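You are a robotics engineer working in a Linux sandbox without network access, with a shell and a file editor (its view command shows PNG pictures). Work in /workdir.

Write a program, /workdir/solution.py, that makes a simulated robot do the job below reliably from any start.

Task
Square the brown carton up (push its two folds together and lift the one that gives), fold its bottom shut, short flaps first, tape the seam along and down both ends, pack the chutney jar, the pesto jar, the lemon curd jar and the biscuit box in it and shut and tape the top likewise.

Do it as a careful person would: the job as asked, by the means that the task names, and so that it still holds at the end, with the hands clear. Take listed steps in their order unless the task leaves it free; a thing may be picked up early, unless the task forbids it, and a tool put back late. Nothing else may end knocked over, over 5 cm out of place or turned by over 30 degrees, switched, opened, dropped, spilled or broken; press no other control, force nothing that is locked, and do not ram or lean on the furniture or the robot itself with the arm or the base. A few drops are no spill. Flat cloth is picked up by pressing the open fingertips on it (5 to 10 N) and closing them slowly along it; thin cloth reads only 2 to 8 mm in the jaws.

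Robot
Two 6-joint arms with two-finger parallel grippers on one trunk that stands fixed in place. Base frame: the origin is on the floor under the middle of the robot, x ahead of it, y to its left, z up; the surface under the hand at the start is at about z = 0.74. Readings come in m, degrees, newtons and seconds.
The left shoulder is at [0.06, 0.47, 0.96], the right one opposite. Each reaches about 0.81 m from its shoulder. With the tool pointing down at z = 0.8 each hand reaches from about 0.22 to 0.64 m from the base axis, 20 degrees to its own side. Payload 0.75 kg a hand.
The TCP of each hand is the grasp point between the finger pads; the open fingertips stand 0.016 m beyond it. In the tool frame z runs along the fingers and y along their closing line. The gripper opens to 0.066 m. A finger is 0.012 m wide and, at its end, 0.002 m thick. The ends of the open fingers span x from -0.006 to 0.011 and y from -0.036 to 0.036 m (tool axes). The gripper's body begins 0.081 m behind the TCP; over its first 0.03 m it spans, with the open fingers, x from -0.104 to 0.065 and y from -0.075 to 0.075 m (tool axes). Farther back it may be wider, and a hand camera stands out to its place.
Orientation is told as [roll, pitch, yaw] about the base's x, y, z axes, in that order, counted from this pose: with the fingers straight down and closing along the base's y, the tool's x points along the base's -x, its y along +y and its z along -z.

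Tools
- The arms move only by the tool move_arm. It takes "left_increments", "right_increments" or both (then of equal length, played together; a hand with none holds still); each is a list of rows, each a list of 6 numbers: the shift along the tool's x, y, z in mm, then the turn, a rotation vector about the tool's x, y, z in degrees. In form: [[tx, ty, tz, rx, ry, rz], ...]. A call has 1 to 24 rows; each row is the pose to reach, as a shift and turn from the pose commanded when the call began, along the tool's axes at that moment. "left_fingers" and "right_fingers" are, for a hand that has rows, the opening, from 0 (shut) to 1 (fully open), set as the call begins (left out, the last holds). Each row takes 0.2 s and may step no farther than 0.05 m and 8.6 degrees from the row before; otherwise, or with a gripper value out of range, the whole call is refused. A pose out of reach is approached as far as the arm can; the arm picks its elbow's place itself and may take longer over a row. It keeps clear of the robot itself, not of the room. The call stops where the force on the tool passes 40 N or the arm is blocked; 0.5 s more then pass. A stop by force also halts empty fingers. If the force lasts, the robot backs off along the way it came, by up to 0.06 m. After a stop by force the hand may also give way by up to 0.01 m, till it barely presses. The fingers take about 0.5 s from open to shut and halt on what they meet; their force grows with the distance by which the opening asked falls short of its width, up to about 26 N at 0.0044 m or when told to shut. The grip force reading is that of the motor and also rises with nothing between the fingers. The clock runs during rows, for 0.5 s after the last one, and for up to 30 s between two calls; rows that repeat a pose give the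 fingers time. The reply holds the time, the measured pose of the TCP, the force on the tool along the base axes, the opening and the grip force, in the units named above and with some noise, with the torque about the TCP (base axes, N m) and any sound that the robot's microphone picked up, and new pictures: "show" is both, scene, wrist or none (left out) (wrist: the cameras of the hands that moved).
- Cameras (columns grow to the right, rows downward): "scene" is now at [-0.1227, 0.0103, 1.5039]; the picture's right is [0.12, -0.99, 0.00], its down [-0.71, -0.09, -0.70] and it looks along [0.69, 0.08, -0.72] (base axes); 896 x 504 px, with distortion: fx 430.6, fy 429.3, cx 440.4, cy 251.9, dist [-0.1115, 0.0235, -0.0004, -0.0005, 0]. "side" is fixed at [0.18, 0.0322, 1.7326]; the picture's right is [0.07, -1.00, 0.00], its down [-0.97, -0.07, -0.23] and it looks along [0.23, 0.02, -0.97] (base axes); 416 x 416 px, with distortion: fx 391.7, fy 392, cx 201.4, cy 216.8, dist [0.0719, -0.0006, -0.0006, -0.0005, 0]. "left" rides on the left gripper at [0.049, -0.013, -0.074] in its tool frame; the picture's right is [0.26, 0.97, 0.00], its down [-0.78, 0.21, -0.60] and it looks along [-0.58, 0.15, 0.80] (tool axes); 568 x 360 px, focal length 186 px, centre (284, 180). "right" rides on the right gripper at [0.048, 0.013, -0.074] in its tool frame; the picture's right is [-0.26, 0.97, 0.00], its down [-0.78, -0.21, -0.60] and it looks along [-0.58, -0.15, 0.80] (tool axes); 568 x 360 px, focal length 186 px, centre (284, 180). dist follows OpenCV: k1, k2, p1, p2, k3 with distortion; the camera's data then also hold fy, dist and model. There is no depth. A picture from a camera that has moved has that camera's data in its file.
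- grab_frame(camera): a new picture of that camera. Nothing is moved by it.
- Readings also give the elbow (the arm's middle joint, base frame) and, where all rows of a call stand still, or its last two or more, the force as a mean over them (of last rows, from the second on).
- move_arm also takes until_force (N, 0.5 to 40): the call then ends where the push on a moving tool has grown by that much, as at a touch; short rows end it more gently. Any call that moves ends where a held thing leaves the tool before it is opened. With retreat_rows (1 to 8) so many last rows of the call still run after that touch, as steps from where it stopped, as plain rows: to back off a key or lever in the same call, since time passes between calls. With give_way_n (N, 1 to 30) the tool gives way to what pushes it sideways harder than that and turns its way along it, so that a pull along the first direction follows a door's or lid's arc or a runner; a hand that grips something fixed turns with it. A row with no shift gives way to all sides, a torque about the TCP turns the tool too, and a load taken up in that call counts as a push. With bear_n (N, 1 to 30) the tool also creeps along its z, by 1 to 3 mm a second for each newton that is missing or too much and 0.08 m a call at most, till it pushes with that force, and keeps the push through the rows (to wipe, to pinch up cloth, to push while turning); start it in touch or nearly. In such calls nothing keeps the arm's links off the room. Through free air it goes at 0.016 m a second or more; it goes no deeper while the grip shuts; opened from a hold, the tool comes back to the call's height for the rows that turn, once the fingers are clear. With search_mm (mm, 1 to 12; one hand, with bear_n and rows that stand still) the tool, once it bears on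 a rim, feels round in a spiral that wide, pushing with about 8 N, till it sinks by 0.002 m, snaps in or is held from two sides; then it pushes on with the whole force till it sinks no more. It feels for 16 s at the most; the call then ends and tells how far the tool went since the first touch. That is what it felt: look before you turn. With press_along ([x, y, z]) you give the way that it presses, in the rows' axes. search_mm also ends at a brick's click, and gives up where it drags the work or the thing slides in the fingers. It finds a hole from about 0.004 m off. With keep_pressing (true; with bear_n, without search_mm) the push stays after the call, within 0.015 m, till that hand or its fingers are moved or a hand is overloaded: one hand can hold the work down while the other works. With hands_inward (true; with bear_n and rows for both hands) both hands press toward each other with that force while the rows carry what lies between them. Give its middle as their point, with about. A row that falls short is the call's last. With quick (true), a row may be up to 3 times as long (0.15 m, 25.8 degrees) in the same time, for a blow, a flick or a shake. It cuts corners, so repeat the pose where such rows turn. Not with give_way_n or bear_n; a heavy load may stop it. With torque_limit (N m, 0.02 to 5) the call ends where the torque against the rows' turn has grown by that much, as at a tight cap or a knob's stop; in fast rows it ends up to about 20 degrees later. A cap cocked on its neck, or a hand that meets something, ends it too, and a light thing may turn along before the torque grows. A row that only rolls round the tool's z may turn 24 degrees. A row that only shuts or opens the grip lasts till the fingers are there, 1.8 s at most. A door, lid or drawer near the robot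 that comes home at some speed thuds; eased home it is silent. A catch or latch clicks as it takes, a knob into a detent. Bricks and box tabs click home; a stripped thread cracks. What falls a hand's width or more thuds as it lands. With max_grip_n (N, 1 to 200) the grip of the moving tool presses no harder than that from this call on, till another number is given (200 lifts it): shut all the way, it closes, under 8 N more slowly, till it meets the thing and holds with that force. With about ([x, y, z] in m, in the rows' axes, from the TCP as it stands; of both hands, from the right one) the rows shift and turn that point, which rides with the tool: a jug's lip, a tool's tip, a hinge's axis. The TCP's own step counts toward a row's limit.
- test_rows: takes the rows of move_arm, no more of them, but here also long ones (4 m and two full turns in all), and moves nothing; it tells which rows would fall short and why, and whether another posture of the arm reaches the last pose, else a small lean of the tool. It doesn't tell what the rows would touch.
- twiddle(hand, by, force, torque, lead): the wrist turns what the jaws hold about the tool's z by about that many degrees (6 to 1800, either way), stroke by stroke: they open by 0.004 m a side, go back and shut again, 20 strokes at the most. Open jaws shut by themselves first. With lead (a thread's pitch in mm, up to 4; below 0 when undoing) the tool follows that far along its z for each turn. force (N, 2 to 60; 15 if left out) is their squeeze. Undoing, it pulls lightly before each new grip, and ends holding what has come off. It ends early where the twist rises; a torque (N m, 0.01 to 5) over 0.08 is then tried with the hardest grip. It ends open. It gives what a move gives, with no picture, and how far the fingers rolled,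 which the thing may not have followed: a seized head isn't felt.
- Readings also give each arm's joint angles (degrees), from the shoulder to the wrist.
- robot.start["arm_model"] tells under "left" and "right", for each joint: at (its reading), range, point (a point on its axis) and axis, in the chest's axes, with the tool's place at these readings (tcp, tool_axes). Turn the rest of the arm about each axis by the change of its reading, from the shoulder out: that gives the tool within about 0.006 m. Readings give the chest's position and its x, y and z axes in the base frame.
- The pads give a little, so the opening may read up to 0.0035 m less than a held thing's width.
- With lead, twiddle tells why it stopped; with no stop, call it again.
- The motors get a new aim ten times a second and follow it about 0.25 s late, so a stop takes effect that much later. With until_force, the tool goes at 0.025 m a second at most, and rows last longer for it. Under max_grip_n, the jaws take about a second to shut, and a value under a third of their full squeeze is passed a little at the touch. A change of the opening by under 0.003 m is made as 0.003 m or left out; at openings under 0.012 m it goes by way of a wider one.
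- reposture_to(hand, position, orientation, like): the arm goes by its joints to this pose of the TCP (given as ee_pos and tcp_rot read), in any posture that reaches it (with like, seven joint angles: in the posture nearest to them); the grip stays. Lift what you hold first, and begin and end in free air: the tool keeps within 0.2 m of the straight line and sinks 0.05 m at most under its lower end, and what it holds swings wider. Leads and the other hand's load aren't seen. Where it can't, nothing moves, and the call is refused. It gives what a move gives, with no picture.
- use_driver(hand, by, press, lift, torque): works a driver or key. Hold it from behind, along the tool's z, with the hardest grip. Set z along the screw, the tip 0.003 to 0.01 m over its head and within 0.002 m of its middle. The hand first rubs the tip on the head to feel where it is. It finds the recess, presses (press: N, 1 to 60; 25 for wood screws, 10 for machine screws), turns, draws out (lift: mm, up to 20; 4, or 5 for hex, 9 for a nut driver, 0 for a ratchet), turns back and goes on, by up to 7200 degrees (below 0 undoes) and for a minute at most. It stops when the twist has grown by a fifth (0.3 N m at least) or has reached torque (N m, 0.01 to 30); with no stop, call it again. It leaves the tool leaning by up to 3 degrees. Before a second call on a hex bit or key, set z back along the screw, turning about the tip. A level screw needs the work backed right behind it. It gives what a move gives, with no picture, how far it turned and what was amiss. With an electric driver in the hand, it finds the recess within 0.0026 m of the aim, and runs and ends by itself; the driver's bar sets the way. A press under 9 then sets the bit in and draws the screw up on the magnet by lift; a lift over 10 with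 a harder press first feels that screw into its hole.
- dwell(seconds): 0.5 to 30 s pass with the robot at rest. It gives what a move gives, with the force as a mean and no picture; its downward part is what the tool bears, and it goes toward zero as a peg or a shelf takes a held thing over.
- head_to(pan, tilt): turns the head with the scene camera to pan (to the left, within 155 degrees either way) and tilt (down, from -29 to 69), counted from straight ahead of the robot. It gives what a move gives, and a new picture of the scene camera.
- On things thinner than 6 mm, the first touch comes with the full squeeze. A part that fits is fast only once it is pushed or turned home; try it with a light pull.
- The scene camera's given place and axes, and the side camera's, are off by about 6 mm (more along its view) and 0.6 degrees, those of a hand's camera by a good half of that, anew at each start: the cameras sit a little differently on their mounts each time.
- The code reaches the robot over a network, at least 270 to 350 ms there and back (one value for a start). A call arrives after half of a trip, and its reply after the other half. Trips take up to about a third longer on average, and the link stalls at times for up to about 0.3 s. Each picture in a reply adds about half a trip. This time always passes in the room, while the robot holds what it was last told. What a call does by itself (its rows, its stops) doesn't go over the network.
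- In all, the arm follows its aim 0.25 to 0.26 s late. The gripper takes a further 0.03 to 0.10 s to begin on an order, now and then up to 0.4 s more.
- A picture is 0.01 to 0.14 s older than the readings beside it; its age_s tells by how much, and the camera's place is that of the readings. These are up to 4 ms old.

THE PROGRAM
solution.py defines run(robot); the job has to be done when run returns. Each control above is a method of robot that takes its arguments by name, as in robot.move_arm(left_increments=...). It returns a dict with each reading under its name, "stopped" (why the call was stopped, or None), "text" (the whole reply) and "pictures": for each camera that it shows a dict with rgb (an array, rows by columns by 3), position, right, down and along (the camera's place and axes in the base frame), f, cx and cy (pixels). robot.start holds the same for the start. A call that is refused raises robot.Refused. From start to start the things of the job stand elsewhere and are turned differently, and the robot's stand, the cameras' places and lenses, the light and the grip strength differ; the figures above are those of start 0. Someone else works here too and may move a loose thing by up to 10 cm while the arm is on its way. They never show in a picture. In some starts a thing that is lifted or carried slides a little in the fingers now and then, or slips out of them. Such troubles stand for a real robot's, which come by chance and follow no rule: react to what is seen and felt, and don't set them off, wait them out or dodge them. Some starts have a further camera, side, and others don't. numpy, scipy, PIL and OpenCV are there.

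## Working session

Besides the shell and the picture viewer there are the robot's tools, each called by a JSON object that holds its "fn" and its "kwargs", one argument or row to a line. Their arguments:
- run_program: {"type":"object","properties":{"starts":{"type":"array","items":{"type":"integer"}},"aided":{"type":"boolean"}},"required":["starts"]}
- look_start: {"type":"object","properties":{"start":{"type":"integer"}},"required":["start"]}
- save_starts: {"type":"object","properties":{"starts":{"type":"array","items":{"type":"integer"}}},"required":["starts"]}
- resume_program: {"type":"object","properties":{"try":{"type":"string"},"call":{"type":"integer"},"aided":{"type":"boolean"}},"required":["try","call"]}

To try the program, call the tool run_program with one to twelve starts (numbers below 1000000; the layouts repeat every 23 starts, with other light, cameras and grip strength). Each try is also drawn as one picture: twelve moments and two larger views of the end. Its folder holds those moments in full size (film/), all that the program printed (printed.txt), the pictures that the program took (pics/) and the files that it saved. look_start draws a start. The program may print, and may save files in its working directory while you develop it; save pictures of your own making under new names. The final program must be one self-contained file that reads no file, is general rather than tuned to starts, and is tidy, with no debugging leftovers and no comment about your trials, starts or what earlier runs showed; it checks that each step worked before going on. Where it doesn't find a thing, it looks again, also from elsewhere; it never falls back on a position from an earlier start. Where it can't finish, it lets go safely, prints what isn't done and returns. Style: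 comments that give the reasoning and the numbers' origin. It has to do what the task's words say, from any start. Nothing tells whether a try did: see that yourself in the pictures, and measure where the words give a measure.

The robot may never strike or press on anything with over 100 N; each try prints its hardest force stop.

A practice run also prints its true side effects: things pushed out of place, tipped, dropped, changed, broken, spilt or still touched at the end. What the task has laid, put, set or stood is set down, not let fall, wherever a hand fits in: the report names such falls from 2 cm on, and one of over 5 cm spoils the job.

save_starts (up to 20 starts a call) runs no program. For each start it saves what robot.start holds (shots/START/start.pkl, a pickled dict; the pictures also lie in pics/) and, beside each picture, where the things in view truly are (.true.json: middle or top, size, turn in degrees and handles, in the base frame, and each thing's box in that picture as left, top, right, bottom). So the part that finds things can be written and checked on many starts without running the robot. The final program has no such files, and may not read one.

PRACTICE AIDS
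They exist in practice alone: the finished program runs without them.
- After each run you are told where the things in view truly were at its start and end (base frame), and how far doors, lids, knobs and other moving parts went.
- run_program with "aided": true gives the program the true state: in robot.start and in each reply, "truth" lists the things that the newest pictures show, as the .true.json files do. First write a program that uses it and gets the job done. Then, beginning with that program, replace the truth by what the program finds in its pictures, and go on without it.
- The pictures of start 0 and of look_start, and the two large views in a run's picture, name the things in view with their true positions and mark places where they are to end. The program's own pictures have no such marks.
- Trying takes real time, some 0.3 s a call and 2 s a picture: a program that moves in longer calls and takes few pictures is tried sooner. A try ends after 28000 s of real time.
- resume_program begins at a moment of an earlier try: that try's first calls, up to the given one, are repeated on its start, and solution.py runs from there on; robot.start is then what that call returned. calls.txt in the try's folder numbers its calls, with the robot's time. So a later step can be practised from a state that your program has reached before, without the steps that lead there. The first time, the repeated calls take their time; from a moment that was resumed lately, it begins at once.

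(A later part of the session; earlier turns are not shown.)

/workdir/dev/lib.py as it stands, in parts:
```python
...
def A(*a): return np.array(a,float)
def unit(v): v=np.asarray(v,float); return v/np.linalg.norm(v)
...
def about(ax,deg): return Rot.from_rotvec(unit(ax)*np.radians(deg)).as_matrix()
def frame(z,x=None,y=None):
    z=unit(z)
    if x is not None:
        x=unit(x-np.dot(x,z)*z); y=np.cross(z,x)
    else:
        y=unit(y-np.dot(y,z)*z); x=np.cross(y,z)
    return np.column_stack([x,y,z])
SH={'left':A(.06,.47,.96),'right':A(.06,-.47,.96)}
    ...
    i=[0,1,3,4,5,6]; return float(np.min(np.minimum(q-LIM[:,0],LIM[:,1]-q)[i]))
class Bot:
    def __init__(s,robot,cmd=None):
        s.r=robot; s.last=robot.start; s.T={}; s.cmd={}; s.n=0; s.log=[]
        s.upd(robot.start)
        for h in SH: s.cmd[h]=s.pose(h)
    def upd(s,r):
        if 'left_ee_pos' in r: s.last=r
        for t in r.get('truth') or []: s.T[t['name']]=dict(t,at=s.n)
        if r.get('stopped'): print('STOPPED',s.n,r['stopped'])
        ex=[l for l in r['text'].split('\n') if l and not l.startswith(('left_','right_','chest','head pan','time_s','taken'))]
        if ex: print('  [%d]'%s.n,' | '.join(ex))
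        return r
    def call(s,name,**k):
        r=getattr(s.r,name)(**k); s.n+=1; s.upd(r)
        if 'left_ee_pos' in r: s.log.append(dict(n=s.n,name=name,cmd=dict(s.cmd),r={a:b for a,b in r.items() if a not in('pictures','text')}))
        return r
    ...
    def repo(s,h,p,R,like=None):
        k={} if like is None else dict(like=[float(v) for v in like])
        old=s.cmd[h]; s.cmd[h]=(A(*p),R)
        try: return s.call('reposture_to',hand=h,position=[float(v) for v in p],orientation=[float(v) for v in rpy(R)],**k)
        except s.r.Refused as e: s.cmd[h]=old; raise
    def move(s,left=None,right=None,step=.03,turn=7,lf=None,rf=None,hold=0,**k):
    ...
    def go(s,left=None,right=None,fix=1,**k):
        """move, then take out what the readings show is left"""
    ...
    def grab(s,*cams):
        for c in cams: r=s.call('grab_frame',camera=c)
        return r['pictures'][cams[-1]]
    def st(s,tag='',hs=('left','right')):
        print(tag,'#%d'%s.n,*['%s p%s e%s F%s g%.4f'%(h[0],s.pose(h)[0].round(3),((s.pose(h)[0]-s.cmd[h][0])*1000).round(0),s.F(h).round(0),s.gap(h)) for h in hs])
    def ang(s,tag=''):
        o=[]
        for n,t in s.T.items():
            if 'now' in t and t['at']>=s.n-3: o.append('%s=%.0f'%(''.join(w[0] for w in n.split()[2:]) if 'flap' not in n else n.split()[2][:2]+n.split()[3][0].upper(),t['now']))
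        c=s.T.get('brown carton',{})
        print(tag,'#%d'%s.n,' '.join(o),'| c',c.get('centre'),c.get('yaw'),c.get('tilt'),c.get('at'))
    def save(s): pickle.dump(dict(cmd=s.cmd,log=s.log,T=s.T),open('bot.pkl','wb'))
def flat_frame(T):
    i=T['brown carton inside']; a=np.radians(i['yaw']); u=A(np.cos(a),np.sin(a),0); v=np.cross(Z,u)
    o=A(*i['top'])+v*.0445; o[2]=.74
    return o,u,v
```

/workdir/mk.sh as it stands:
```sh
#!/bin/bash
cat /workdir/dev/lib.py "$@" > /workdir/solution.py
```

View /workdir/v/m.png

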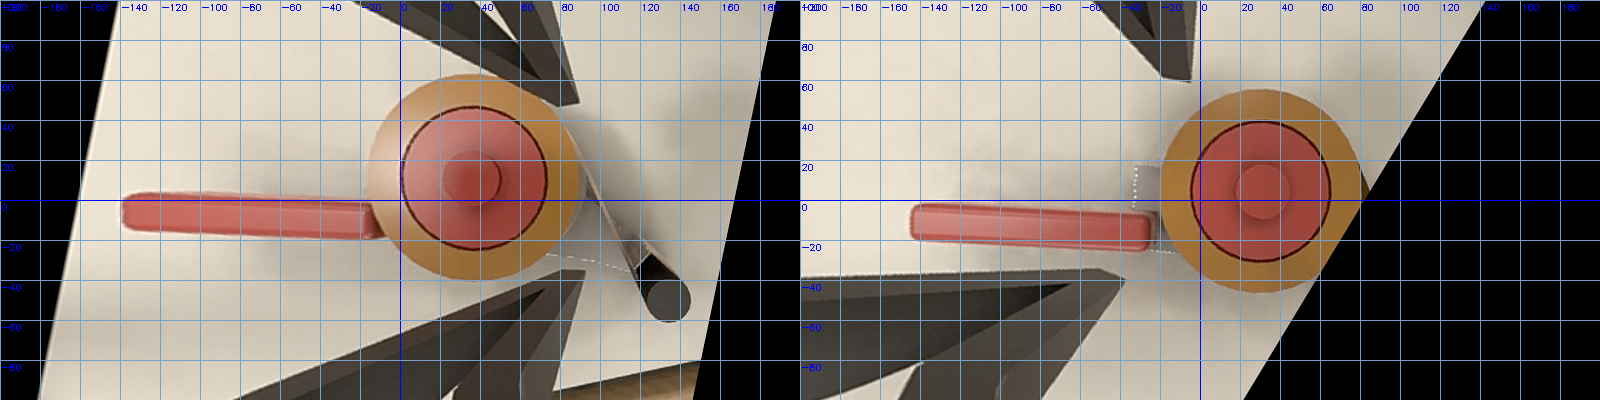

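{"fn": "run_program", "kwargs": {
  "starts": [0],
  "aided": true
}}

```text
start 0: the program ran to its end; ended at 48 s after 37 calls; force stops 2, the hardest at 44 N; side effects: none; picture: runs/006_start0/film.png
truly, at the start (base frame, m): brown carton middle [0.358, 0.006, 0.742], turned -72.0 degrees; chutney jar middle [0.684, 0.192, 0.778], turned 73.0 degrees; brown carton inside top [0.316, -0.008, 0.818], turned -72.0 degrees; pesto jar middle [0.605, 0.204, 0.778], turned 82.0 degrees; lemon curd jar middle [0.526, 0.217, 0.778], turned 91.0 degrees; biscuit box middle [0.447, 0.229, 0.774], turned 81.0 degrees; brown carton back bottom flap middle [0.319, -0.164, 0.751], turned to 0.0 degrees (shut 90.0, open 0.0); brown carton back wall middle [0.404, -0.137, 0.751], turned to 178.0 degrees (shut 90.0, open 0.0); brown carton front bottom flap middle [0.274, -0.021, 0.742], turned to 0.0 degrees (shut 90.0, open 0.0); brown carton left bottom flap middle [0.27, 0.004, 0.748], turned to 0.0 degrees (shut 90.0, open 0.0); brown carton left wall middle [0.351, 0.03, 0.748], turned to 2.0 degrees (shut 90.0, open 0.0); brown carton back top flap middle [0.488, -0.11, 0.751], turned to 0.0 degrees (shut 90.0, open 0.0); brown carton front top flap middle [0.443, 0.033, 0.742], turned to 0.0 degrees (shut 90.0, open 0.0); brown carton left top flap middle [0.432, 0.055, 0.748], turned to 0.0 degrees (shut 90.0, open 0.0); pantry tray middle [0.558, 0.212, 0.746], turned 81.0 degrees
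truly, at the end (base frame, m): brown carton middle [0.358, 0.006, 0.742], turned -72.0 degrees; chutney jar middle [0.684, 0.192, 0.778], turned 73.0 degrees; brown carton inside top [0.316, -0.008, 0.818], turned -72.0 degrees; pesto jar middle [0.605, 0.204, 0.778], turned 82.0 degrees; lemon curd jar middle [0.526, 0.217, 0.778], turned 91.0 degrees; biscuit box middle [0.447, 0.229, 0.774], turned 81.0 degrees; brown carton left wall middle [0.351, 0.03, 0.748], turned to 2.0 degrees (shut 90.0, open 0.0); brown carton left top flap middle [0.432, 0.055, 0.748], turned to 0.0 degrees (shut 90.0, open 0.0); brown carton left bottom flap middle [0.27, 0.004, 0.748], turned to 0.0 degrees (shut 90.0, open 0.0); brown carton front top flap middle [0.443, 0.033, 0.742], turned to 0.0 degrees (shut 90.0, open 0.0); brown carton front bottom flap middle [0.273, -0.021, 0.742], turned to 0.0 degrees (shut 90.0, open 0.0); brown carton back wall middle [0.404, -0.137, 0.751], turned to 178.0 degrees (shut 90.0, open 0.0); brown carton back bottom flap middle [0.319, -0.164, 0.751], turned to 0.0 degrees (shut 90.0, open 0.0); brown carton back top flap middle [0.488, -0.11, 0.751], turned to 0.0 degrees (shut 90.0, open 0.0); pantry tray middle [0.558, 0.212, 0.746], turned 81.0 degrees; leaflet middle [0.766, -0.109, 0.873], turned -94.0 degrees
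truly, parts that move: brown carton back bottom flap turns from 90 (shut) to 0 (open) degrees: 0 at the start, 0 to 0 on the way, 0 at the end; brown carton back wall turns from 90 (shut) to 0 (open) degrees: 178 at the start, 178 to 178 on the way, 178 at the end; brown carton front bottom flap turns from 90 (shut) to 0 (open) degrees: 0 at the start, 0 to 0 on the way, 0 at the end; brown carton left bottom flap turns from 90 (shut) to 0 (open) degrees: 0 at the start, 0 to 0 on the way, 0 at the end; brown carton left wall turns from 90 (shut) to 0 (open) degrees: 2 at the start, 2 to 2 on the way, 2 at the end; brown carton back top flap turns from 90 (shut) to 0 (open) degrees: 0 at the start, 0 to 0 on the way, 0 at the end; brown carton front top flap turns from 90 (shut) to 0 (open) degrees: 0 at the start, 0 to 0 on the way, 0 at the end; brown carton left top flap turns from 90 (shut) to 0 (open) degrees: 0 at the start, 0 to 0 on the way, 0 at the end
T=0 leT=0 rw=2 riB=-0 riT=-0 | c [0.358, 0.006, 0.742] -72.0 0 21
  [22] right joints allow a turn about the tool's z of: [300.0, -40.0] | stops so far: 2, the hardest at 44 N
10 #22 l p[0.326 0.111 0.76 ] e[0. 4. 1.] F[-3.  5.  2.] g0.0000 r p[ 0.439 -0.245  0.786] e[ 1. -2. -8.] F[ 5.  2. -5.] g0.0000
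 #23 baB=0 bw=178 frB=0 leB=0 lw=2 frT=0 leT=0 rw=2 riB=-0 riT=-0 | c [0.358, 0.006, 0.742] -72.0 0 23
  [24] right joints allow a turn about the tool's z of: [300.0, -50.0] | stops so far: 2, the hardest at 44 N
20 #24 l p[0.326 0.111 0.76 ] e[0. 4. 1.] F[-3.  4.  2.] g0.0000 r p[ 0.437 -0.239  0.809] e[ 1. -2. -8.] F[ 6.  2. -5.] g0.0000
 #25 baB=0 bw=178 frB=0 leB=0 lw=2 frT=0 leT=0 rw=2 riB=-0 riT=-0 | c [0.358, 0.006, 0.742] -72.0 0 25
  [26] right joints allow a turn about the tool's z of: [290.0, -50.0] | stops so far: 2, the hardest at 44 N
35 #26 l p[0.326 0.11  0.76 ] e[1. 3. 1.] F[-3.  4.  2.] g0.0000 r p[ 0.43  -0.221  0.843] e[-0. -1. -8.] F[ 5.  2. -4.] g0.0000
 #27 baB=0 bw=178 frB=0 leB=0 lw=2 frT=0 leT=0 rw=2 riB=-0 riT=-0 | c [0.358, 0.006, 0.742] -72.0 0 27
  [28] right joints allow a turn about the tool's z of: [280.0, -60.0] | stops so far: 2, the hardest at 44 N
50 #28 l p[0.326 0.11  0.76 ] e[1. 3. 1.] F[-1.  3.  2.] g0.0000 r p[ 0.42  -0.199  0.868] e[ -3.  -5. -10.] F[-0. -0. -5.] g0.0000
 #29 baB=0 bw=178 frB=0 leB=0 lw=2 frT=0 leT=0 rw=2 riB=-0 riT=-0 | c [0.358, 0.006, 0.742] -72.0 0 29
  [30] right joints allow a turn about the tool's z of: [280.0, -70.0] | stops so far: 2, the hardest at 44 N
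70 #30 l p[0.326 0.11  0.76 ] e[1. 3. 1.] F[-2.  3.  2.] g0.0000 r p[ 0.403 -0.156  0.889] e[ -5.  -4. -12.] F[ 2.  0. -5.] g0.0000
 #31 baB=0 bw=178 frB=0 leB=0 lw=2 baT=0 frT=0 leT=0 rw=2 riB=-0 riT=-0 | c [0.358, 0.006, 0.742] -72.0 0 31
  [32] right joints allow a turn about the tool's z of: [270.0, -70.0] | stops so far: 2, the hardest at 44 N
90 #32 l p[0.326 0.11  0.76 ] e[1. 3. 1.] F[-2.  2.  1.] g0.0000 r p[ 0.388 -0.107  0.905] e[-5. -4. -3.] F[-5. -3.  0.] g0.0000
 #33 baB=0 bw=178 frB=0 leB=0 lw=2 baT=0 frT=0 leT=0 rw=2 riB=-0 | c [0.358, 0.006, 0.742] -72.0 0 33
  [34] right joints allow a turn about the tool's z of: [280.0, -70.0] | stops so far: 2, the hardest at 44 N
released #35 baB=0 bw=178 frB=0 leB=0 lw=2 baT=0 frT=0 leT=0 rw=2 riB=-0 | c [0.358, 0.006, 0.742] -72.0 0 35
  [36] stops so far: 2, the hardest at 44 N
later #37 baB=0 bw=178 frB=0 leB=0 lw=2 baT=0 frT=0 leT=0 rw=2 riB=-0 | c [0.358, 0.006, 0.742] -72.0 0 37
```

```bash
cd /workdir; head -40 runs/006_start0/printed.txt | sed 's/\(left\|right\) joints allow[^|]*//g' | grep -v '^ *\[[0-9]*\] *|* *$' | cut -c1-200; dev/mont.py last left,right 1 2 - 2:
```

```text
above #4 l p[0.316 0.129 0.782] e[-3. -0. -5.] F[ 2. -3.  2.] g0.0000 r p[ 0.444 -0.266  0.779] e[-5. -1. -5.] F[-2. -1.  1.] g0.0000
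down #7 l p[0.317 0.13  0.77 ] e[-2.  1. -1.] F[ 1. -2.  3.] g0.0000 r p[ 0.443 -0.266  0.766] e[-6. -1. -3.] F[-3. -0.  3.] g0.0000
down #8 l p[0.317 0.13  0.766] e[-2.  1. -1.] F[ 0. -1.  2.] g0.0000 r p[ 0.443 -0.266  0.764] e[-6. -1. -0.] F[-9. -3. 11.] g0.0000
down #9 l p[0.317 0.13  0.76 ] e[-2.  1. -1.] F[-1. -1.  4.] g0.0000 r p[ 0.443 -0.266  0.764] e[-5. -1.  5.] F[-15.  -7.  24.] g0.0000
down #10 l p[0.317 0.13  0.758] e[-2.  1.  1.] F[-3.  4. 14.] g0.0000 r p[ 0.444 -0.266  0.763] e[-5. -1.  9.] F[-18. -10.  31.] g0.0000
STOPPED 11 stopped in row 1 (right hand): the force on the tool passed its limit at 41 N (the readings are from after the stop); the commanded pose is now the measured one
  [11] | | stops so far: 1, the hardest at 41 N | stopped in row 1 (right hand): the force on the tool passed its limit at 41 N (the readings are from after the stop); the commanded pose is now the me
down #11 l p[0.317 0.13  0.758] e[0. 0. 0.] F[-0. -1. -0.] g0.0000 r p[ 0.445 -0.266  0.764] e[0. 0. 0.] F[-0.  0.  1.] g0.0004
  [12] | | stops so far: 1, the hardest at 41 N
down #12 l p[0.318 0.13  0.758] e[ 1. -1.  5.] F[-4.  7. 13.] g0.0000 r p[ 0.445 -0.266  0.764] e[ 0. -0.  5.] F[-3. -1.  5.] g0.0002
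STOPPED 13 stopped in row 1 (left hand): the force on the tool passed its limit at 44 N (the readings are from after the stop); the commanded pose is now the measured one
  [13] | | stops so far: 2, the hardest at 44 N | stopped in row 1 (left hand): the force on the tool passed its limit at 44 N (the readings are from after the stop); the commanded pose is now the mea
in #13 l p[0.319 0.127 0.759] e[0. 0. 0.] F[ 2. -2.  0.] g0.0000 r p[ 0.445 -0.266  0.764] e[0. 0. 0.] F[ 0. -1.  4.] g0.0006
  [14] | | stops so far: 2, the hardest at 44 N
in #14 l p[0.321 0.124 0.76 ] e[0. 4. 1.] F[-4.  5.  2.] g0.0000 r p[ 0.445 -0.266  0.764] e[ 2. -7.  0.] F[ 1. -5.  5.] g0.0008
  [15] | | stops so far: 2, the hardest at 44 N
in #15 l p[0.323 0.118 0.76 ] e[0. 4. 1.] F[-4.  4.  3.] g0.0000 r p[ 0.446 -0.266  0.763] e[  5. -13.  -0.] F[ 0. -7.  7.] g0.0015
  [16] | | stops so far: 2, the hardest at 44 N
in #16 l p[0.325 0.112 0.76 ] e[-0.  4.  1.] F[-4.  5.  2.] g0.0000 r p[ 0.441 -0.246  0.764] e[2. 0. 0.] F[3. 1. 0.] g0.0000
 #19 baB=0 bw=178 leB=0 lw=2 baT=0 frT=0 leT=0 rw=2 riB=-0 riT=-0 | c [0.358, 0.006, 0.742] -72.0 0 19
  [20] | stops so far: 2, the hardest at 44 N
5 #20 l p[0.325 0.111 0.76 ] e[0. 4. 1.] F[-4.  4.  2.] g0.0000 r p[ 0.439 -0.247  0.774] e[ 0. -2. -8.] F[ 5.  1. -4.] g0.0000
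 #21 baB=0 bw=178 frB=0 leB=0 lw=2 baT=0 frT=0 leT=0 rw=2 riB=-0 riT=-0 | c [0.358, 0.006, 0.742] -72.0 0 21
  [22] | stops so far: 2, the hardest at 44 N
10 #22 l p[0.326 0.111 0.76 ] e[0. 4. 1.] F[-3.  5.  2.] g0.0000 r p[ 0.439 -0.245  0.786] e[ 1. -2. -8.] F[ 5.  2. -5.] g0.0000
 #23 baB=0 bw=178 frB=0 leB=0 lw=2 frT=0 leT=0 rw=2 riB=-0 riT=-0 | c [0.358, 0.006, 0.742] -72.0 0 23
  [24] | stops so far: 2, the hardest at 44 N
20 #24 l p[0.326 0.111 0.76 ] e[0. 4. 1.] F[-3.  4.  2.] g0.0000 r p[ 0.437 -0.239  0.809] e[ 1. -2. -8.] F[ 6.  2. -5.] g0.0000
 #25 baB=0 bw=178 frB=0 leB=0 lw=2 frT=0 leT=0 rw=2 riB=-0 riT=-0 | c [0.358, 0.006, 0.742] -72.0 0 25
  [26] | stops so far: 2, the hardest at 44 N
35 #26 l p[0.326 0.11  0.76 ] e[1. 3. 1.] F[-3.  4.  2.] g0.0000 r p[ 0.43  -0.221  0.843] e[-0. -1. -8.] F[ 5.  2. -4.] g0.0000
 #27 baB=0 bw=178 frB=0 leB=0 lw=2 frT=0 leT=0 rw=2 riB=-0 riT=-0 | c [0.358, 0.006, 0.742] -72.0 0 27
  [28] | stops so far: 2, the hardest at 44 N
50 #28 l p[0.326 0.11  0.76 ] e[1. 3. 1.] F[-1.  3.  2.] g0.0000 r p[ 0.42  -0.199  0.868] e[ -3.  -5. -10.] F[-0. -0. -5.] g0.0000
/workdir/runs/006_start0 4 (1136, 720)
```

View /workdir/v/m.png

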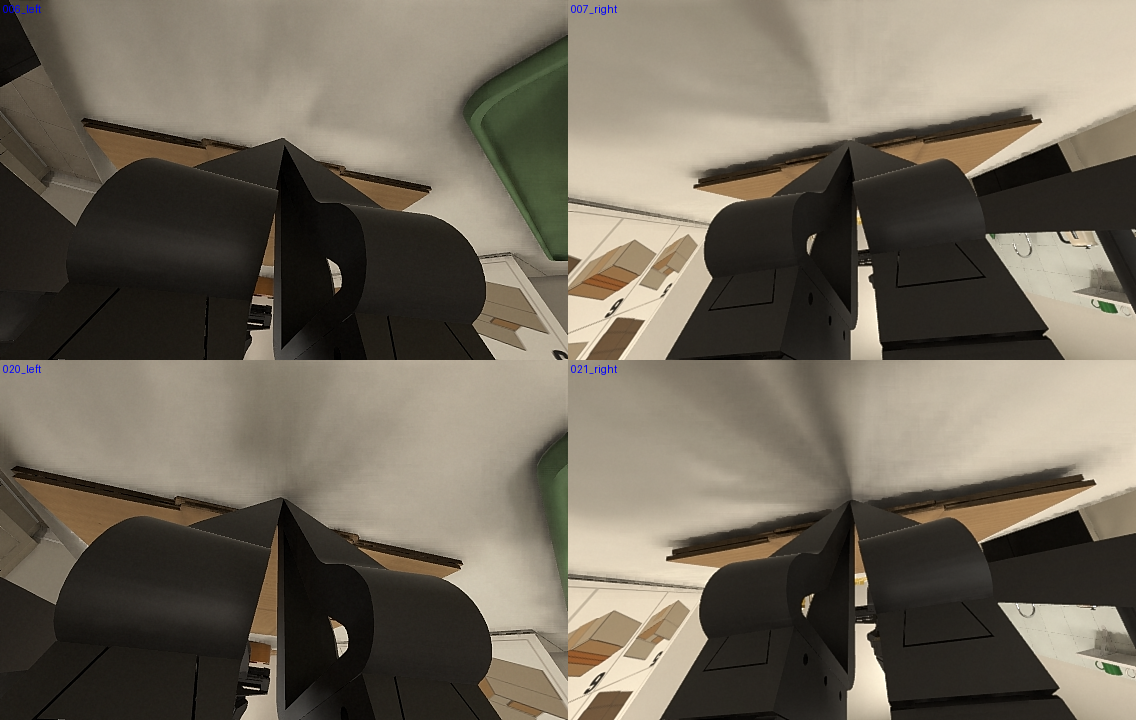

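```bash
cd /workdir; python3 - <<'EOF'
s=open('dev/lib.py').read()
s=s.replace("class Bot:","""import builtins,re
_log=open('log.txt','a') if __name__!='lib' else None
def print(*a,**k):
    if _log: builtins.print(*a,file=_log,flush=True)
    else: builtins.print(*a,**k)
def hand(d,tilt):  # pointing along d, tilted from vertical
    t=np.radians(tilt); return frame(d*np.sin(t)-Z*np.cos(t),x=-d*np.cos(t)-Z*np.sin(t))
def tip(P,R): return (P-R[:,2]*.016,R)
class Bot:
    def rel(s,l=None,r=None,**k):
        return s.move(None if l is None else (s.cmd['left'][0]+l,s.cmd['left'][1]),None if r is None else (s.cmd['right'][0]+r,s.cmd['right'][1]),**k)
""")
s=s.replace("""print('STOPPED',s.n,r['stopped'])""","""print('STOPPED',s.n,r['stopped'][:90])""")
s=s.replace("""('left_','right_','chest','head pan','time_s','taken'))]""","""('left_','right_','chest','head pan','time_s','taken','left joints allow','right joints allow','stops so far','stopped in'))]""")
open('dev/lib.py','w').write(s)
EOF
cat > dev/e2.py <<'EOF'
def run(robot):
    b=Bot(robot); o,u,v=flat_frame(b.T)
    RL=hand(u,20); RR=hand(-u,40)
    Apt=o-u*.1; B=o+u*.1; C=o+u*.25
    b.repo('left',*tip(Apt-u*.025+Z*.12,RL)); b.repo('right',*tip(C+u*.025+Z*.12,RR))
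    b.go(tip(Apt-u*.02+Z*.03,RL),tip(C+u*.02+Z*.03,RR),lf=0,rf=0); b.st('above')
    b.rel(l=-Z*.04,until_force=5,step=.003); b.st('l down')
    b.rel(r=-Z*.04,until_force=5,step=.003); b.st('r down')
    b.rel(Z*.002,Z*.002); b.st('up')
    for i in range(7):
        d=.01 if i==0 else .005
        b.rel(u*d,-u*d); b.st('in')
    b.grab('left','right','scene'); b.ang()
    p0=b.cmd['right'][0].copy(); 
    for a in (5,10,20,35,50,70,90):
        t=np.radians(a); 
        b.move(right=(p0+(.15*np.cos(t)-.15)*u+Z*(.15*np.sin(t)+.005-.01*a/90),RR),step=.015); b.st(a); b.grab('scene'); b.ang()
    b.rel(None,u*.05); b.grab('scene'); b.ang('released')
    b.call('dwell',seconds=10); b.grab('scene'); b.ang('later')
    b.save()
EOF
./mk.sh dev/e2.py; cat > L <<'EOF'
#!/bin/bash
d=$(ls -dt /workdir/runs/*/ | head -1); [ -n "$1" ] && d=$(ls -d /workdir/runs/$1*/|head -1); echo $d $(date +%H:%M); cut -c1-${W:-190} $d/log.txt
EOF
chmod +x L
```

```text
(no output)
```

{"fn": "run_program", "kwargs": {
  "starts": [0],
  "aided": true
}}

```text
start 0: the program ran to its end; ended at 49 s after 35 calls; force stops 0; side effects: carton left is still touched; picture: runs/007_start0/film.png
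truly, at the start (base frame, m): brown carton middle [0.358, 0.006, 0.742], turned -72.0 degrees; chutney jar middle [0.684, 0.192, 0.778], turned 73.0 degrees; brown carton inside top [0.316, -0.008, 0.818], turned -72.0 degrees; pesto jar middle [0.605, 0.204, 0.778], turned 82.0 degrees; lemon curd jar middle [0.526, 0.217, 0.778], turned 91.0 degrees; biscuit box middle [0.447, 0.229, 0.774], turned 81.0 degrees; brown carton back bottom flap middle [0.319, -0.164, 0.751], turned to 0.0 degrees (shut 90.0, open 0.0); brown carton back wall middle [0.404, -0.137, 0.751], turned to 178.0 degrees (shut 90.0, open 0.0); brown carton front bottom flap middle [0.274, -0.021, 0.742], turned to 0.0 degrees (shut 90.0, open 0.0); brown carton left bottom flap middle [0.27, 0.004, 0.748], turned to 0.0 degrees (shut 90.0, open 0.0); brown carton left wall middle [0.351, 0.03, 0.748], turned to 2.0 degrees (shut 90.0, open 0.0); brown carton back top flap middle [0.488, -0.11, 0.751], turned to 0.0 degrees (shut 90.0, open 0.0); brown carton front top flap middle [0.443, 0.033, 0.742], turned to 0.0 degrees (shut 90.0, open 0.0); brown carton left top flap middle [0.432, 0.055, 0.748], turned to 0.0 degrees (shut 90.0, open 0.0); pantry tray middle [0.558, 0.212, 0.746], turned 81.0 degrees
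truly, at the end (base frame, m): brown carton middle [0.365, -0.007, 0.742], turned -72.0 degrees; chutney jar middle [0.684, 0.192, 0.778], turned 73.0 degrees; brown carton inside top [0.322, -0.021, 0.818], turned -72.0 degrees; pesto jar middle [0.605, 0.204, 0.778], turned 82.0 degrees; lemon curd jar middle [0.526, 0.217, 0.778], turned 91.0 degrees; biscuit box middle [0.447, 0.229, 0.774], turned 81.0 degrees; brown carton left wall middle [0.357, 0.017, 0.748], turned to 2.0 degrees (shut 90.0, open 0.0); brown carton left top flap middle [0.437, 0.043, 0.748], turned to 0.0 degrees (shut 90.0, open 0.0); brown carton left bottom flap middle [0.276, -0.01, 0.748], turned to 0.0 degrees (shut 90.0, open 0.0); brown carton front top flap middle [0.449, 0.021, 0.742], turned to 0.0 degrees (shut 90.0, open 0.0); brown carton front bottom flap middle [0.28, -0.035, 0.742], turned to 0.0 degrees (shut 90.0, open 0.0); brown carton back wall middle [0.412, -0.149, 0.751], turned to 178.0 degrees (shut 90.0, open 0.0); brown carton back bottom flap middle [0.328, -0.177, 0.751], turned to 0.0 degrees (shut 90.0, open 0.0); brown carton back top flap middle [0.496, -0.121, 0.751], turned to 0.0 degrees (shut 90.0, open 0.0); pantry tray middle [0.558, 0.212, 0.746], turned 81.0 degrees; leaflet middle [0.766, -0.109, 0.873], turned -94.0 degrees
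truly, parts that move: brown carton back bottom flap turns from 90 (shut) to 0 (open) degrees: 0 at the start, 0 to 0 on the way, 0 at the end; brown carton back wall turns from 90 (shut) to 0 (open) degrees: 178 at the start, 178 to 178 on the way, 178 at the end; brown carton front bottom flap turns from 90 (shut) to 0 (open) degrees: 0 at the start, 0 to 0 on the way, 0 at the end; brown carton left bottom flap turns from 90 (shut) to 0 (open) degrees: 0 at the start, 0 to 0 on the way, 0 at the end; brown carton left wall turns from 90 (shut) to 0 (open) degrees: 2 at the start, 2 to 2 on the way, 2 at the end; brown carton back top flap turns from 90 (shut) to 0 (open) degrees: 0 at the start, 0 to 0 on the way, 0 at the end; brown carton front top flap turns from 90 (shut) to 0 (open) degrees: 0 at the start, 0 to 0 on the way, 0 at the end; brown carton left top flap turns from 90 (shut) to 0 (open) degrees: 0 at the start, 0 to 0 on the way, 0 at the end
```

```bash
cd /workdir; ./L; dev/mont.py last scene 1 5 340,170,660,420 1:
```

```text
/workdir/runs/007_start0/ 23:56
above #4 l p[0.318 0.126 0.783] e[-2.  2. -3.] F[1. 0. 2.] g0.0000 r p[ 0.443 -0.261  0.78 ] e[-5. -3. -6.] F[-5. -1.  2.] g0.0000
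STOPPED 5 stopped in row 12 (left hand): the force on the tool changed by as much as was asked; the 
l down #5 l p[0.319 0.125 0.758] e[0. 0. 0.] F[-2.  1.  3.] g0.0000 r p[ 0.443 -0.261  0.78 ] e[-5. -2. -6.] F[-1. -0. -1.] g0.0000
STOPPED 6 stopped in row 5 (right hand): the force on the tool changed by as much as was asked; the 
r down #6 l p[0.319 0.125 0.758] e[0. 0. 0.] F[-0. -0.  2.] g0.0000 r p[ 0.442 -0.261  0.775] e[0. 0. 0.] F[ 0. -1. -0.] g0.0000
up #7 l p[0.319 0.126 0.758] e[ 0.  0. -2.] F[ 0. -2. -1.] g0.0000 r p[ 0.442 -0.261  0.775] e[-0.  0. -2.] F[-1. -0. -2.] g0.0000
in #8 l p[0.322 0.118 0.763] e[1. 2. 3.] F[-4.  4.  2.] g0.0000 r p[ 0.439 -0.253  0.775] e[-0. -1. -2.] F[ 2.  0. -2.] g0.0000
in #9 l p[0.324 0.113 0.763] e[1. 2. 3.] F[-4.  6.  2.] g0.0000 r p[ 0.438 -0.248  0.775] e[ 0. -1. -2.] F[ 4.  1. -3.] g0.0000
in #10 l p[0.326 0.109 0.763] e[1. 3. 3.] F[-2.  5.  2.] g0.0000 r p[ 0.437 -0.243  0.775] e[ 1. -1. -2.] F[ 4.  1. -2.] g0.0000
in #11 l p[0.327 0.104 0.762] e[0. 3. 1.] F[-5.  5.  3.] g0.0000 r p[ 0.436 -0.239  0.775] e[ 1. -2. -1.] F[ 4.  0. -2.] g0.0000
in #12 l p[0.328 0.102 0.762] e[-0.  6.  2.] F[-8. 12.  7.] g0.0000 r p[ 0.436 -0.238  0.775] e[ 3. -6. -2.] F[ 5. -2. -1.] g0.0000
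in #13 l p[0.33  0.101 0.762] e[0. 9. 2.] F[-9. 16. 10.] g0.0000 r p[ 0.439 -0.239  0.775] e[  7. -12.  -2.] F[ 5. -5.  1.] g0.0000
in #14 l p[0.332 0.098 0.762] e[ 1. 11.  2.] F[-11.  20.  14.] g0.0000 r p[ 0.441 -0.241  0.775] e[ 11. -18.  -1.] F[ 4. -8.  2.] g0.0000
 #17 baB=0 bw=178 frB=0 leB=0 lw=2 baT=0 frT=0 leT=0 rw=2 riB=-0 riT=-0 | c [0.363, 0.001, 0.742] -72.0 0 17
5 #18 l p[0.332 0.091 0.763] e[1. 4. 3.] F[-3.  4.  4.] g0.0000 r p[ 0.43  -0.222  0.789] e[ 1.  0. -5.] F[ 7.  3. -6.] g0.0000
 #19 baB=0 bw=178 leB=0 lw=2 baT=0 frT=0 leT=0 rw=2 riB=-0 riT=-0 | c [0.364, -0.005, 0.742] -72.0 0 19
10 #20 l p[0.332 0.091 0.763] e[1. 4. 3.] F[-3.  4.  4.] g0.0000 r p[ 0.43  -0.222  0.8  ] e[ 1. -1. -7.] F[ 6.  2. -6.] g0.0000
 #21 baB=0 bw=178 leB=0 lw=2 baT=0 frT=0 leT=0 rw=2 riB=-0 riT=-0 | c [0.364, -0.005, 0.742] -72.0 0 21
20 #22 l p[0.332 0.091 0.763] e[1. 3. 2.] F[-2.  4.  5.] g0.0000 r p[ 0.429 -0.217  0.825] e[ 2. -3. -6.] F[ 6.  2. -4.] g0.0000
 #23 baB=0 bw=178 leB=0 lw=2 baT=0 frT=0 leT=0 rw=2 riB=-0 riT=-0 | c [0.364, -0.005, 0.742] -72.0 0 23
35 #24 l p[0.332 0.09  0.763] e[1. 3. 2.] F[-2.  4.  3.] g0.0000 r p[ 0.42  -0.2    0.854] e[-1. -3. -9.] F[ 0.  1. -5.] g0.0000
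 #25 baB=0 bw=178 frB=0 leB=0 lw=2 baT=0 frT=0 leT=0 rw=2 riB=-0 riT=-0 | c [0.364, -0.006, 0.742] -72.0 0 25
50 #26 l p[0.332 0.09  0.763] e[1. 3. 3.] F[-2.  4.  4.] g0.0000 r p[ 0.414 -0.175  0.881] e[  0.  -3. -10.] F[ 1. -0. -5.] g0.0000
 #27 baB=0 bw=178 frB=0 leB=0 lw=2 baT=0 frT=0 leT=0 rw=2 riB=-0 riT=-0 | c [0.364, -0.006, 0.742] -72.0 0 27
70 #28 l p[0.332 0.09  0.763] e[1. 2. 3.] F[-2.  4.  3.] g0.0000 r p[ 0.396 -0.132  0.904] e[ -3.  -3. -11.] F[ 1.  0. -4.] g0.0000
 #29 baB=0 bw=178 frB=0 leB=0 lw=2 baT=0 frT=0 leT=0 rw=2 riB=-0 | c [0.364, -0.006, 0.742] -72.0 0 29
90 #30 l p[0.333 0.089 0.763] e[1. 2. 3.] F[-3.  3.  4.] g0.0000 r p[ 0.384 -0.083  0.923] e[ 0. -3.  2.] F[-6. -5.  1.] g0.0000
 #31 baB=0 bw=178 frB=0 leB=0 lw=2 baT=0 frT=0 leT=0 rw=2 riB=-0 | c [0.365, -0.006, 0.742] -72.0 0 31
released #33 baB=0 bw=178 frB=0 leB=0 lw=2 baT=0 frT=0 leT=0 rw=2 riB=-0 | c [0.365, -0.007, 0.742] -72.0 0 33
later #35 baB=0 bw=178 frB=0 leB=0 lw=2 baT=0 frT=0 leT=0 rw=2 riB=-0 | c [0.365, -0.007, 0.742] -72.0 0 35
/workdir/runs/007_start0 10 (1600, 500)
```

View /workdir/v/m.png

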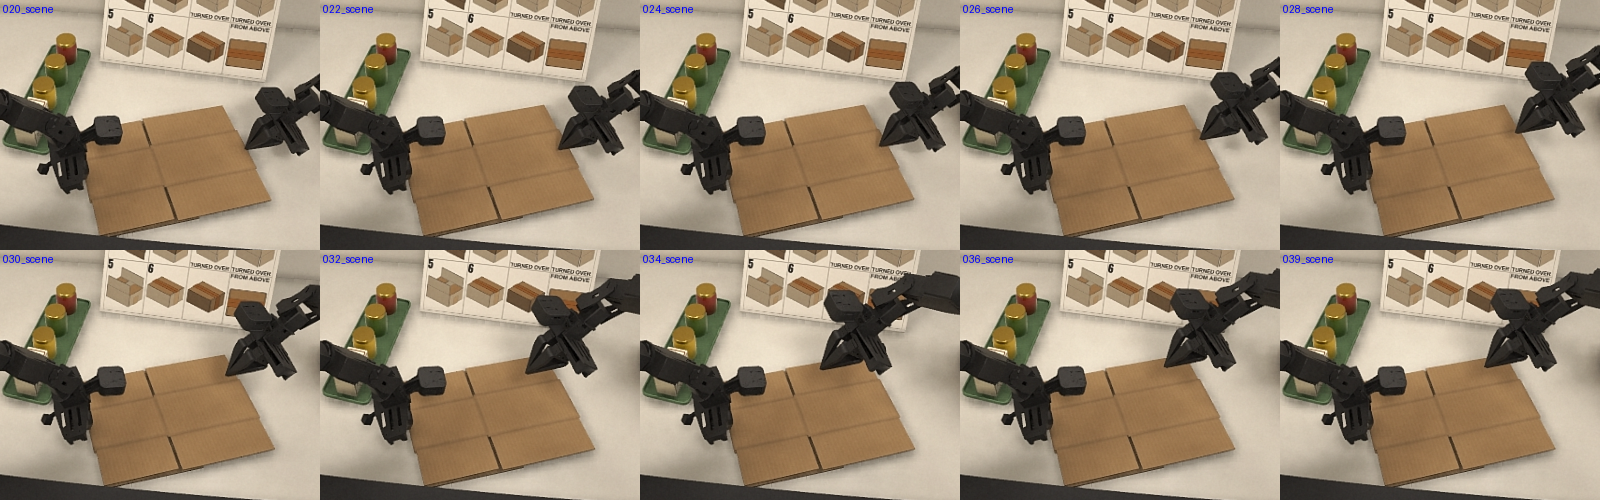

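```bash
cd /workdir; cat > dev/e3.py <<'EOF'
def run(robot):
    b=Bot(robot); rng=np.random.default_rng(1)
    for k in range(5):
        P={}
        for h,s in(('left',1),('right',-1)):
            p=[A(.35,.25*s,1.0),A(.5,.15*s,.95),A(.3,.45*s,.9),A(.55,.35*s,.95),A(.35,.15*s,1.1)][k]
            d=unit((p-SH[h])*A(1,1,0)); P[h]=(p,hand(about(Z,[0,20,-30,30,0][k])@d,[0,45,10,30,90][k]))
            b.repo(h,*P[h])
        for i in range(14):
            amp=[.02,.02,.02,.02,.004,.004,.004][i%7]
            w={h:(b.cmd[h][0]+rng.normal(size=3)*amp*.7+(P[h][0]-b.cmd[h][0])*amp*20,about(rng.normal(size=3),amp*200)@b.cmd[h][1]) for h in P}
            b.move(**w)
            if i%7==3: b.move(**w)
    b.save()
EOF
./mk.sh dev/e3.py
```

```text
(no output)
```

{"fn": "run_program", "kwargs": {
  "starts": [1]
}}

```text
start 1: the program ran to its end; ended at 116 s after 90 calls; force stops 0; side effects: none; picture: runs/008_start1/film.png
truly, at the start (base frame, m): brown carton middle [0.42, -0.156, 0.742], turned -81.0 degrees; chutney jar middle [0.479, 0.147, 0.778], turned -77.0 degrees; brown carton inside top [0.376, -0.163, 0.818], turned -81.0 degrees; pesto jar middle [0.554, 0.175, 0.778], turned -68.0 degrees; lemon curd jar middle [0.629, 0.203, 0.778], turned -59.0 degrees; biscuit box middle [0.704, 0.232, 0.774], turned -69.0 degrees; brown carton left wall middle [0.416, -0.131, 0.748], turned to 2.0 degrees (shut 90.0, open 0.0); brown carton left bottom flap middle [0.333, -0.145, 0.748], turned to 0.0 degrees (shut 90.0, open 0.0); brown carton front bottom flap middle [0.333, -0.171, 0.742], turned to 0.0 degrees (shut 90.0, open 0.0); brown carton left top flap middle [0.5, -0.117, 0.748], turned to 0.0 degrees (shut 90.0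, open 0.0); brown carton front top flap middle [0.508, -0.141, 0.742], turned to 0.0 degrees (shut 90.0, open 0.0); brown carton back wall middle [0.445, -0.304, 0.751], turned to 178.0 degrees (shut 90.0, open 0.0); brown carton back bottom flap middle [0.357, -0.318, 0.751], turned to 0.0 degrees (shut 90.0, open 0.0); brown carton back top flap middle [0.533, -0.289, 0.751], turned to 0.0 degrees (shut 90.0, open 0.0); pantry tray middle [0.599, 0.192, 0.746], turned -69.0 degrees; yellow napkin middle [0.471, 0.499, 0.742], its own corners [[0.65, 0.323, 0.74], [0.65, 0.677, 0.74], [0.29, 0.673, 0.74], [0.29, 0.324, 0.74]], 100% lying open
truly, at the end (base frame, m): brown carton middle [0.42, -0.156, 0.742], turned -81.0 degrees; chutney jar middle [0.479, 0.147, 0.778], turned -77.0 degrees; brown carton inside top [0.376, -0.163, 0.818], turned -81.0 degrees; pesto jar middle [0.554, 0.175, 0.778], turned -68.0 degrees; lemon curd jar middle [0.629, 0.203, 0.778], turned -59.0 degrees; biscuit box middle [0.704, 0.232, 0.774], turned -69.0 degrees; brown carton left bottom flap middle [0.333, -0.145, 0.748], turned to 0.0 degrees (shut 90.0, open 0.0); brown carton front bottom flap middle [0.333, -0.171, 0.742], turned to 0.0 degrees (shut 90.0, open 0.0); brown carton left wall middle [0.416, -0.131, 0.748], turned to 2.0 degrees (shut 90.0, open 0.0); brown carton left top flap middle [0.5, -0.117, 0.748], turned to 0.0 degrees (shut 90.0, open 0.0); brown carton back bottom flap middle [0.357, -0.318, 0.751], turned to 0.0 degrees (shut 90.0, open 0.0); brown carton front top flap middle [0.508, -0.141, 0.742], turned to 0.0 degrees (shut 90.0, open 0.0); brown carton back wall middle [0.445, -0.304, 0.751], turned to 178.0 degrees (shut 90.0, open 0.0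); brown carton back top flap middle [0.533, -0.289, 0.751], turned to 0.0 degrees (shut 90.0, open 0.0)
truly, parts that move: brown carton left wall turns from 90 (shut) to 0 (open) degrees: 2 at the start, 2 to 2 on the way, 2 at the end; brown carton left bottom flap turns from 90 (shut) to 0 (open) degrees: 0 at the start, 0 to 0 on the way, 0 at the end; brown carton front bottom flap turns from 90 (shut) to 0 (open) degrees: 0 at the start, 0 to 0 on the way, 0 at the end; brown carton left top flap turns from 90 (shut) to 0 (open) degrees: 0 at the start, 0 to 0 on the way, 0 at the end; brown carton front top flap turns from 90 (shut) to 0 (open) degrees: 0 at the start, 0 to 0 on the way, 0 at the end; brown carton back wall turns from 90 (shut) to 0 (open) degrees: 178 at the start, 178 to 178 on the way, 178 at the end; brown carton back bottom flap turns from 90 (shut) to 0 (open) degrees: 0 at the start, 0 to 0 on the way, 0 at the end; brown carton back top flap turns from 90 (shut) to 0 (open) degrees: 0 at the start, 0 to 0 on the way, 0 at the end
solution.py:145: UserWarning: Gimbal lock detected. Setting third angle to zero since it is not possible to uniquely determine all angles.
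  b.repo(h,*P[h])
```

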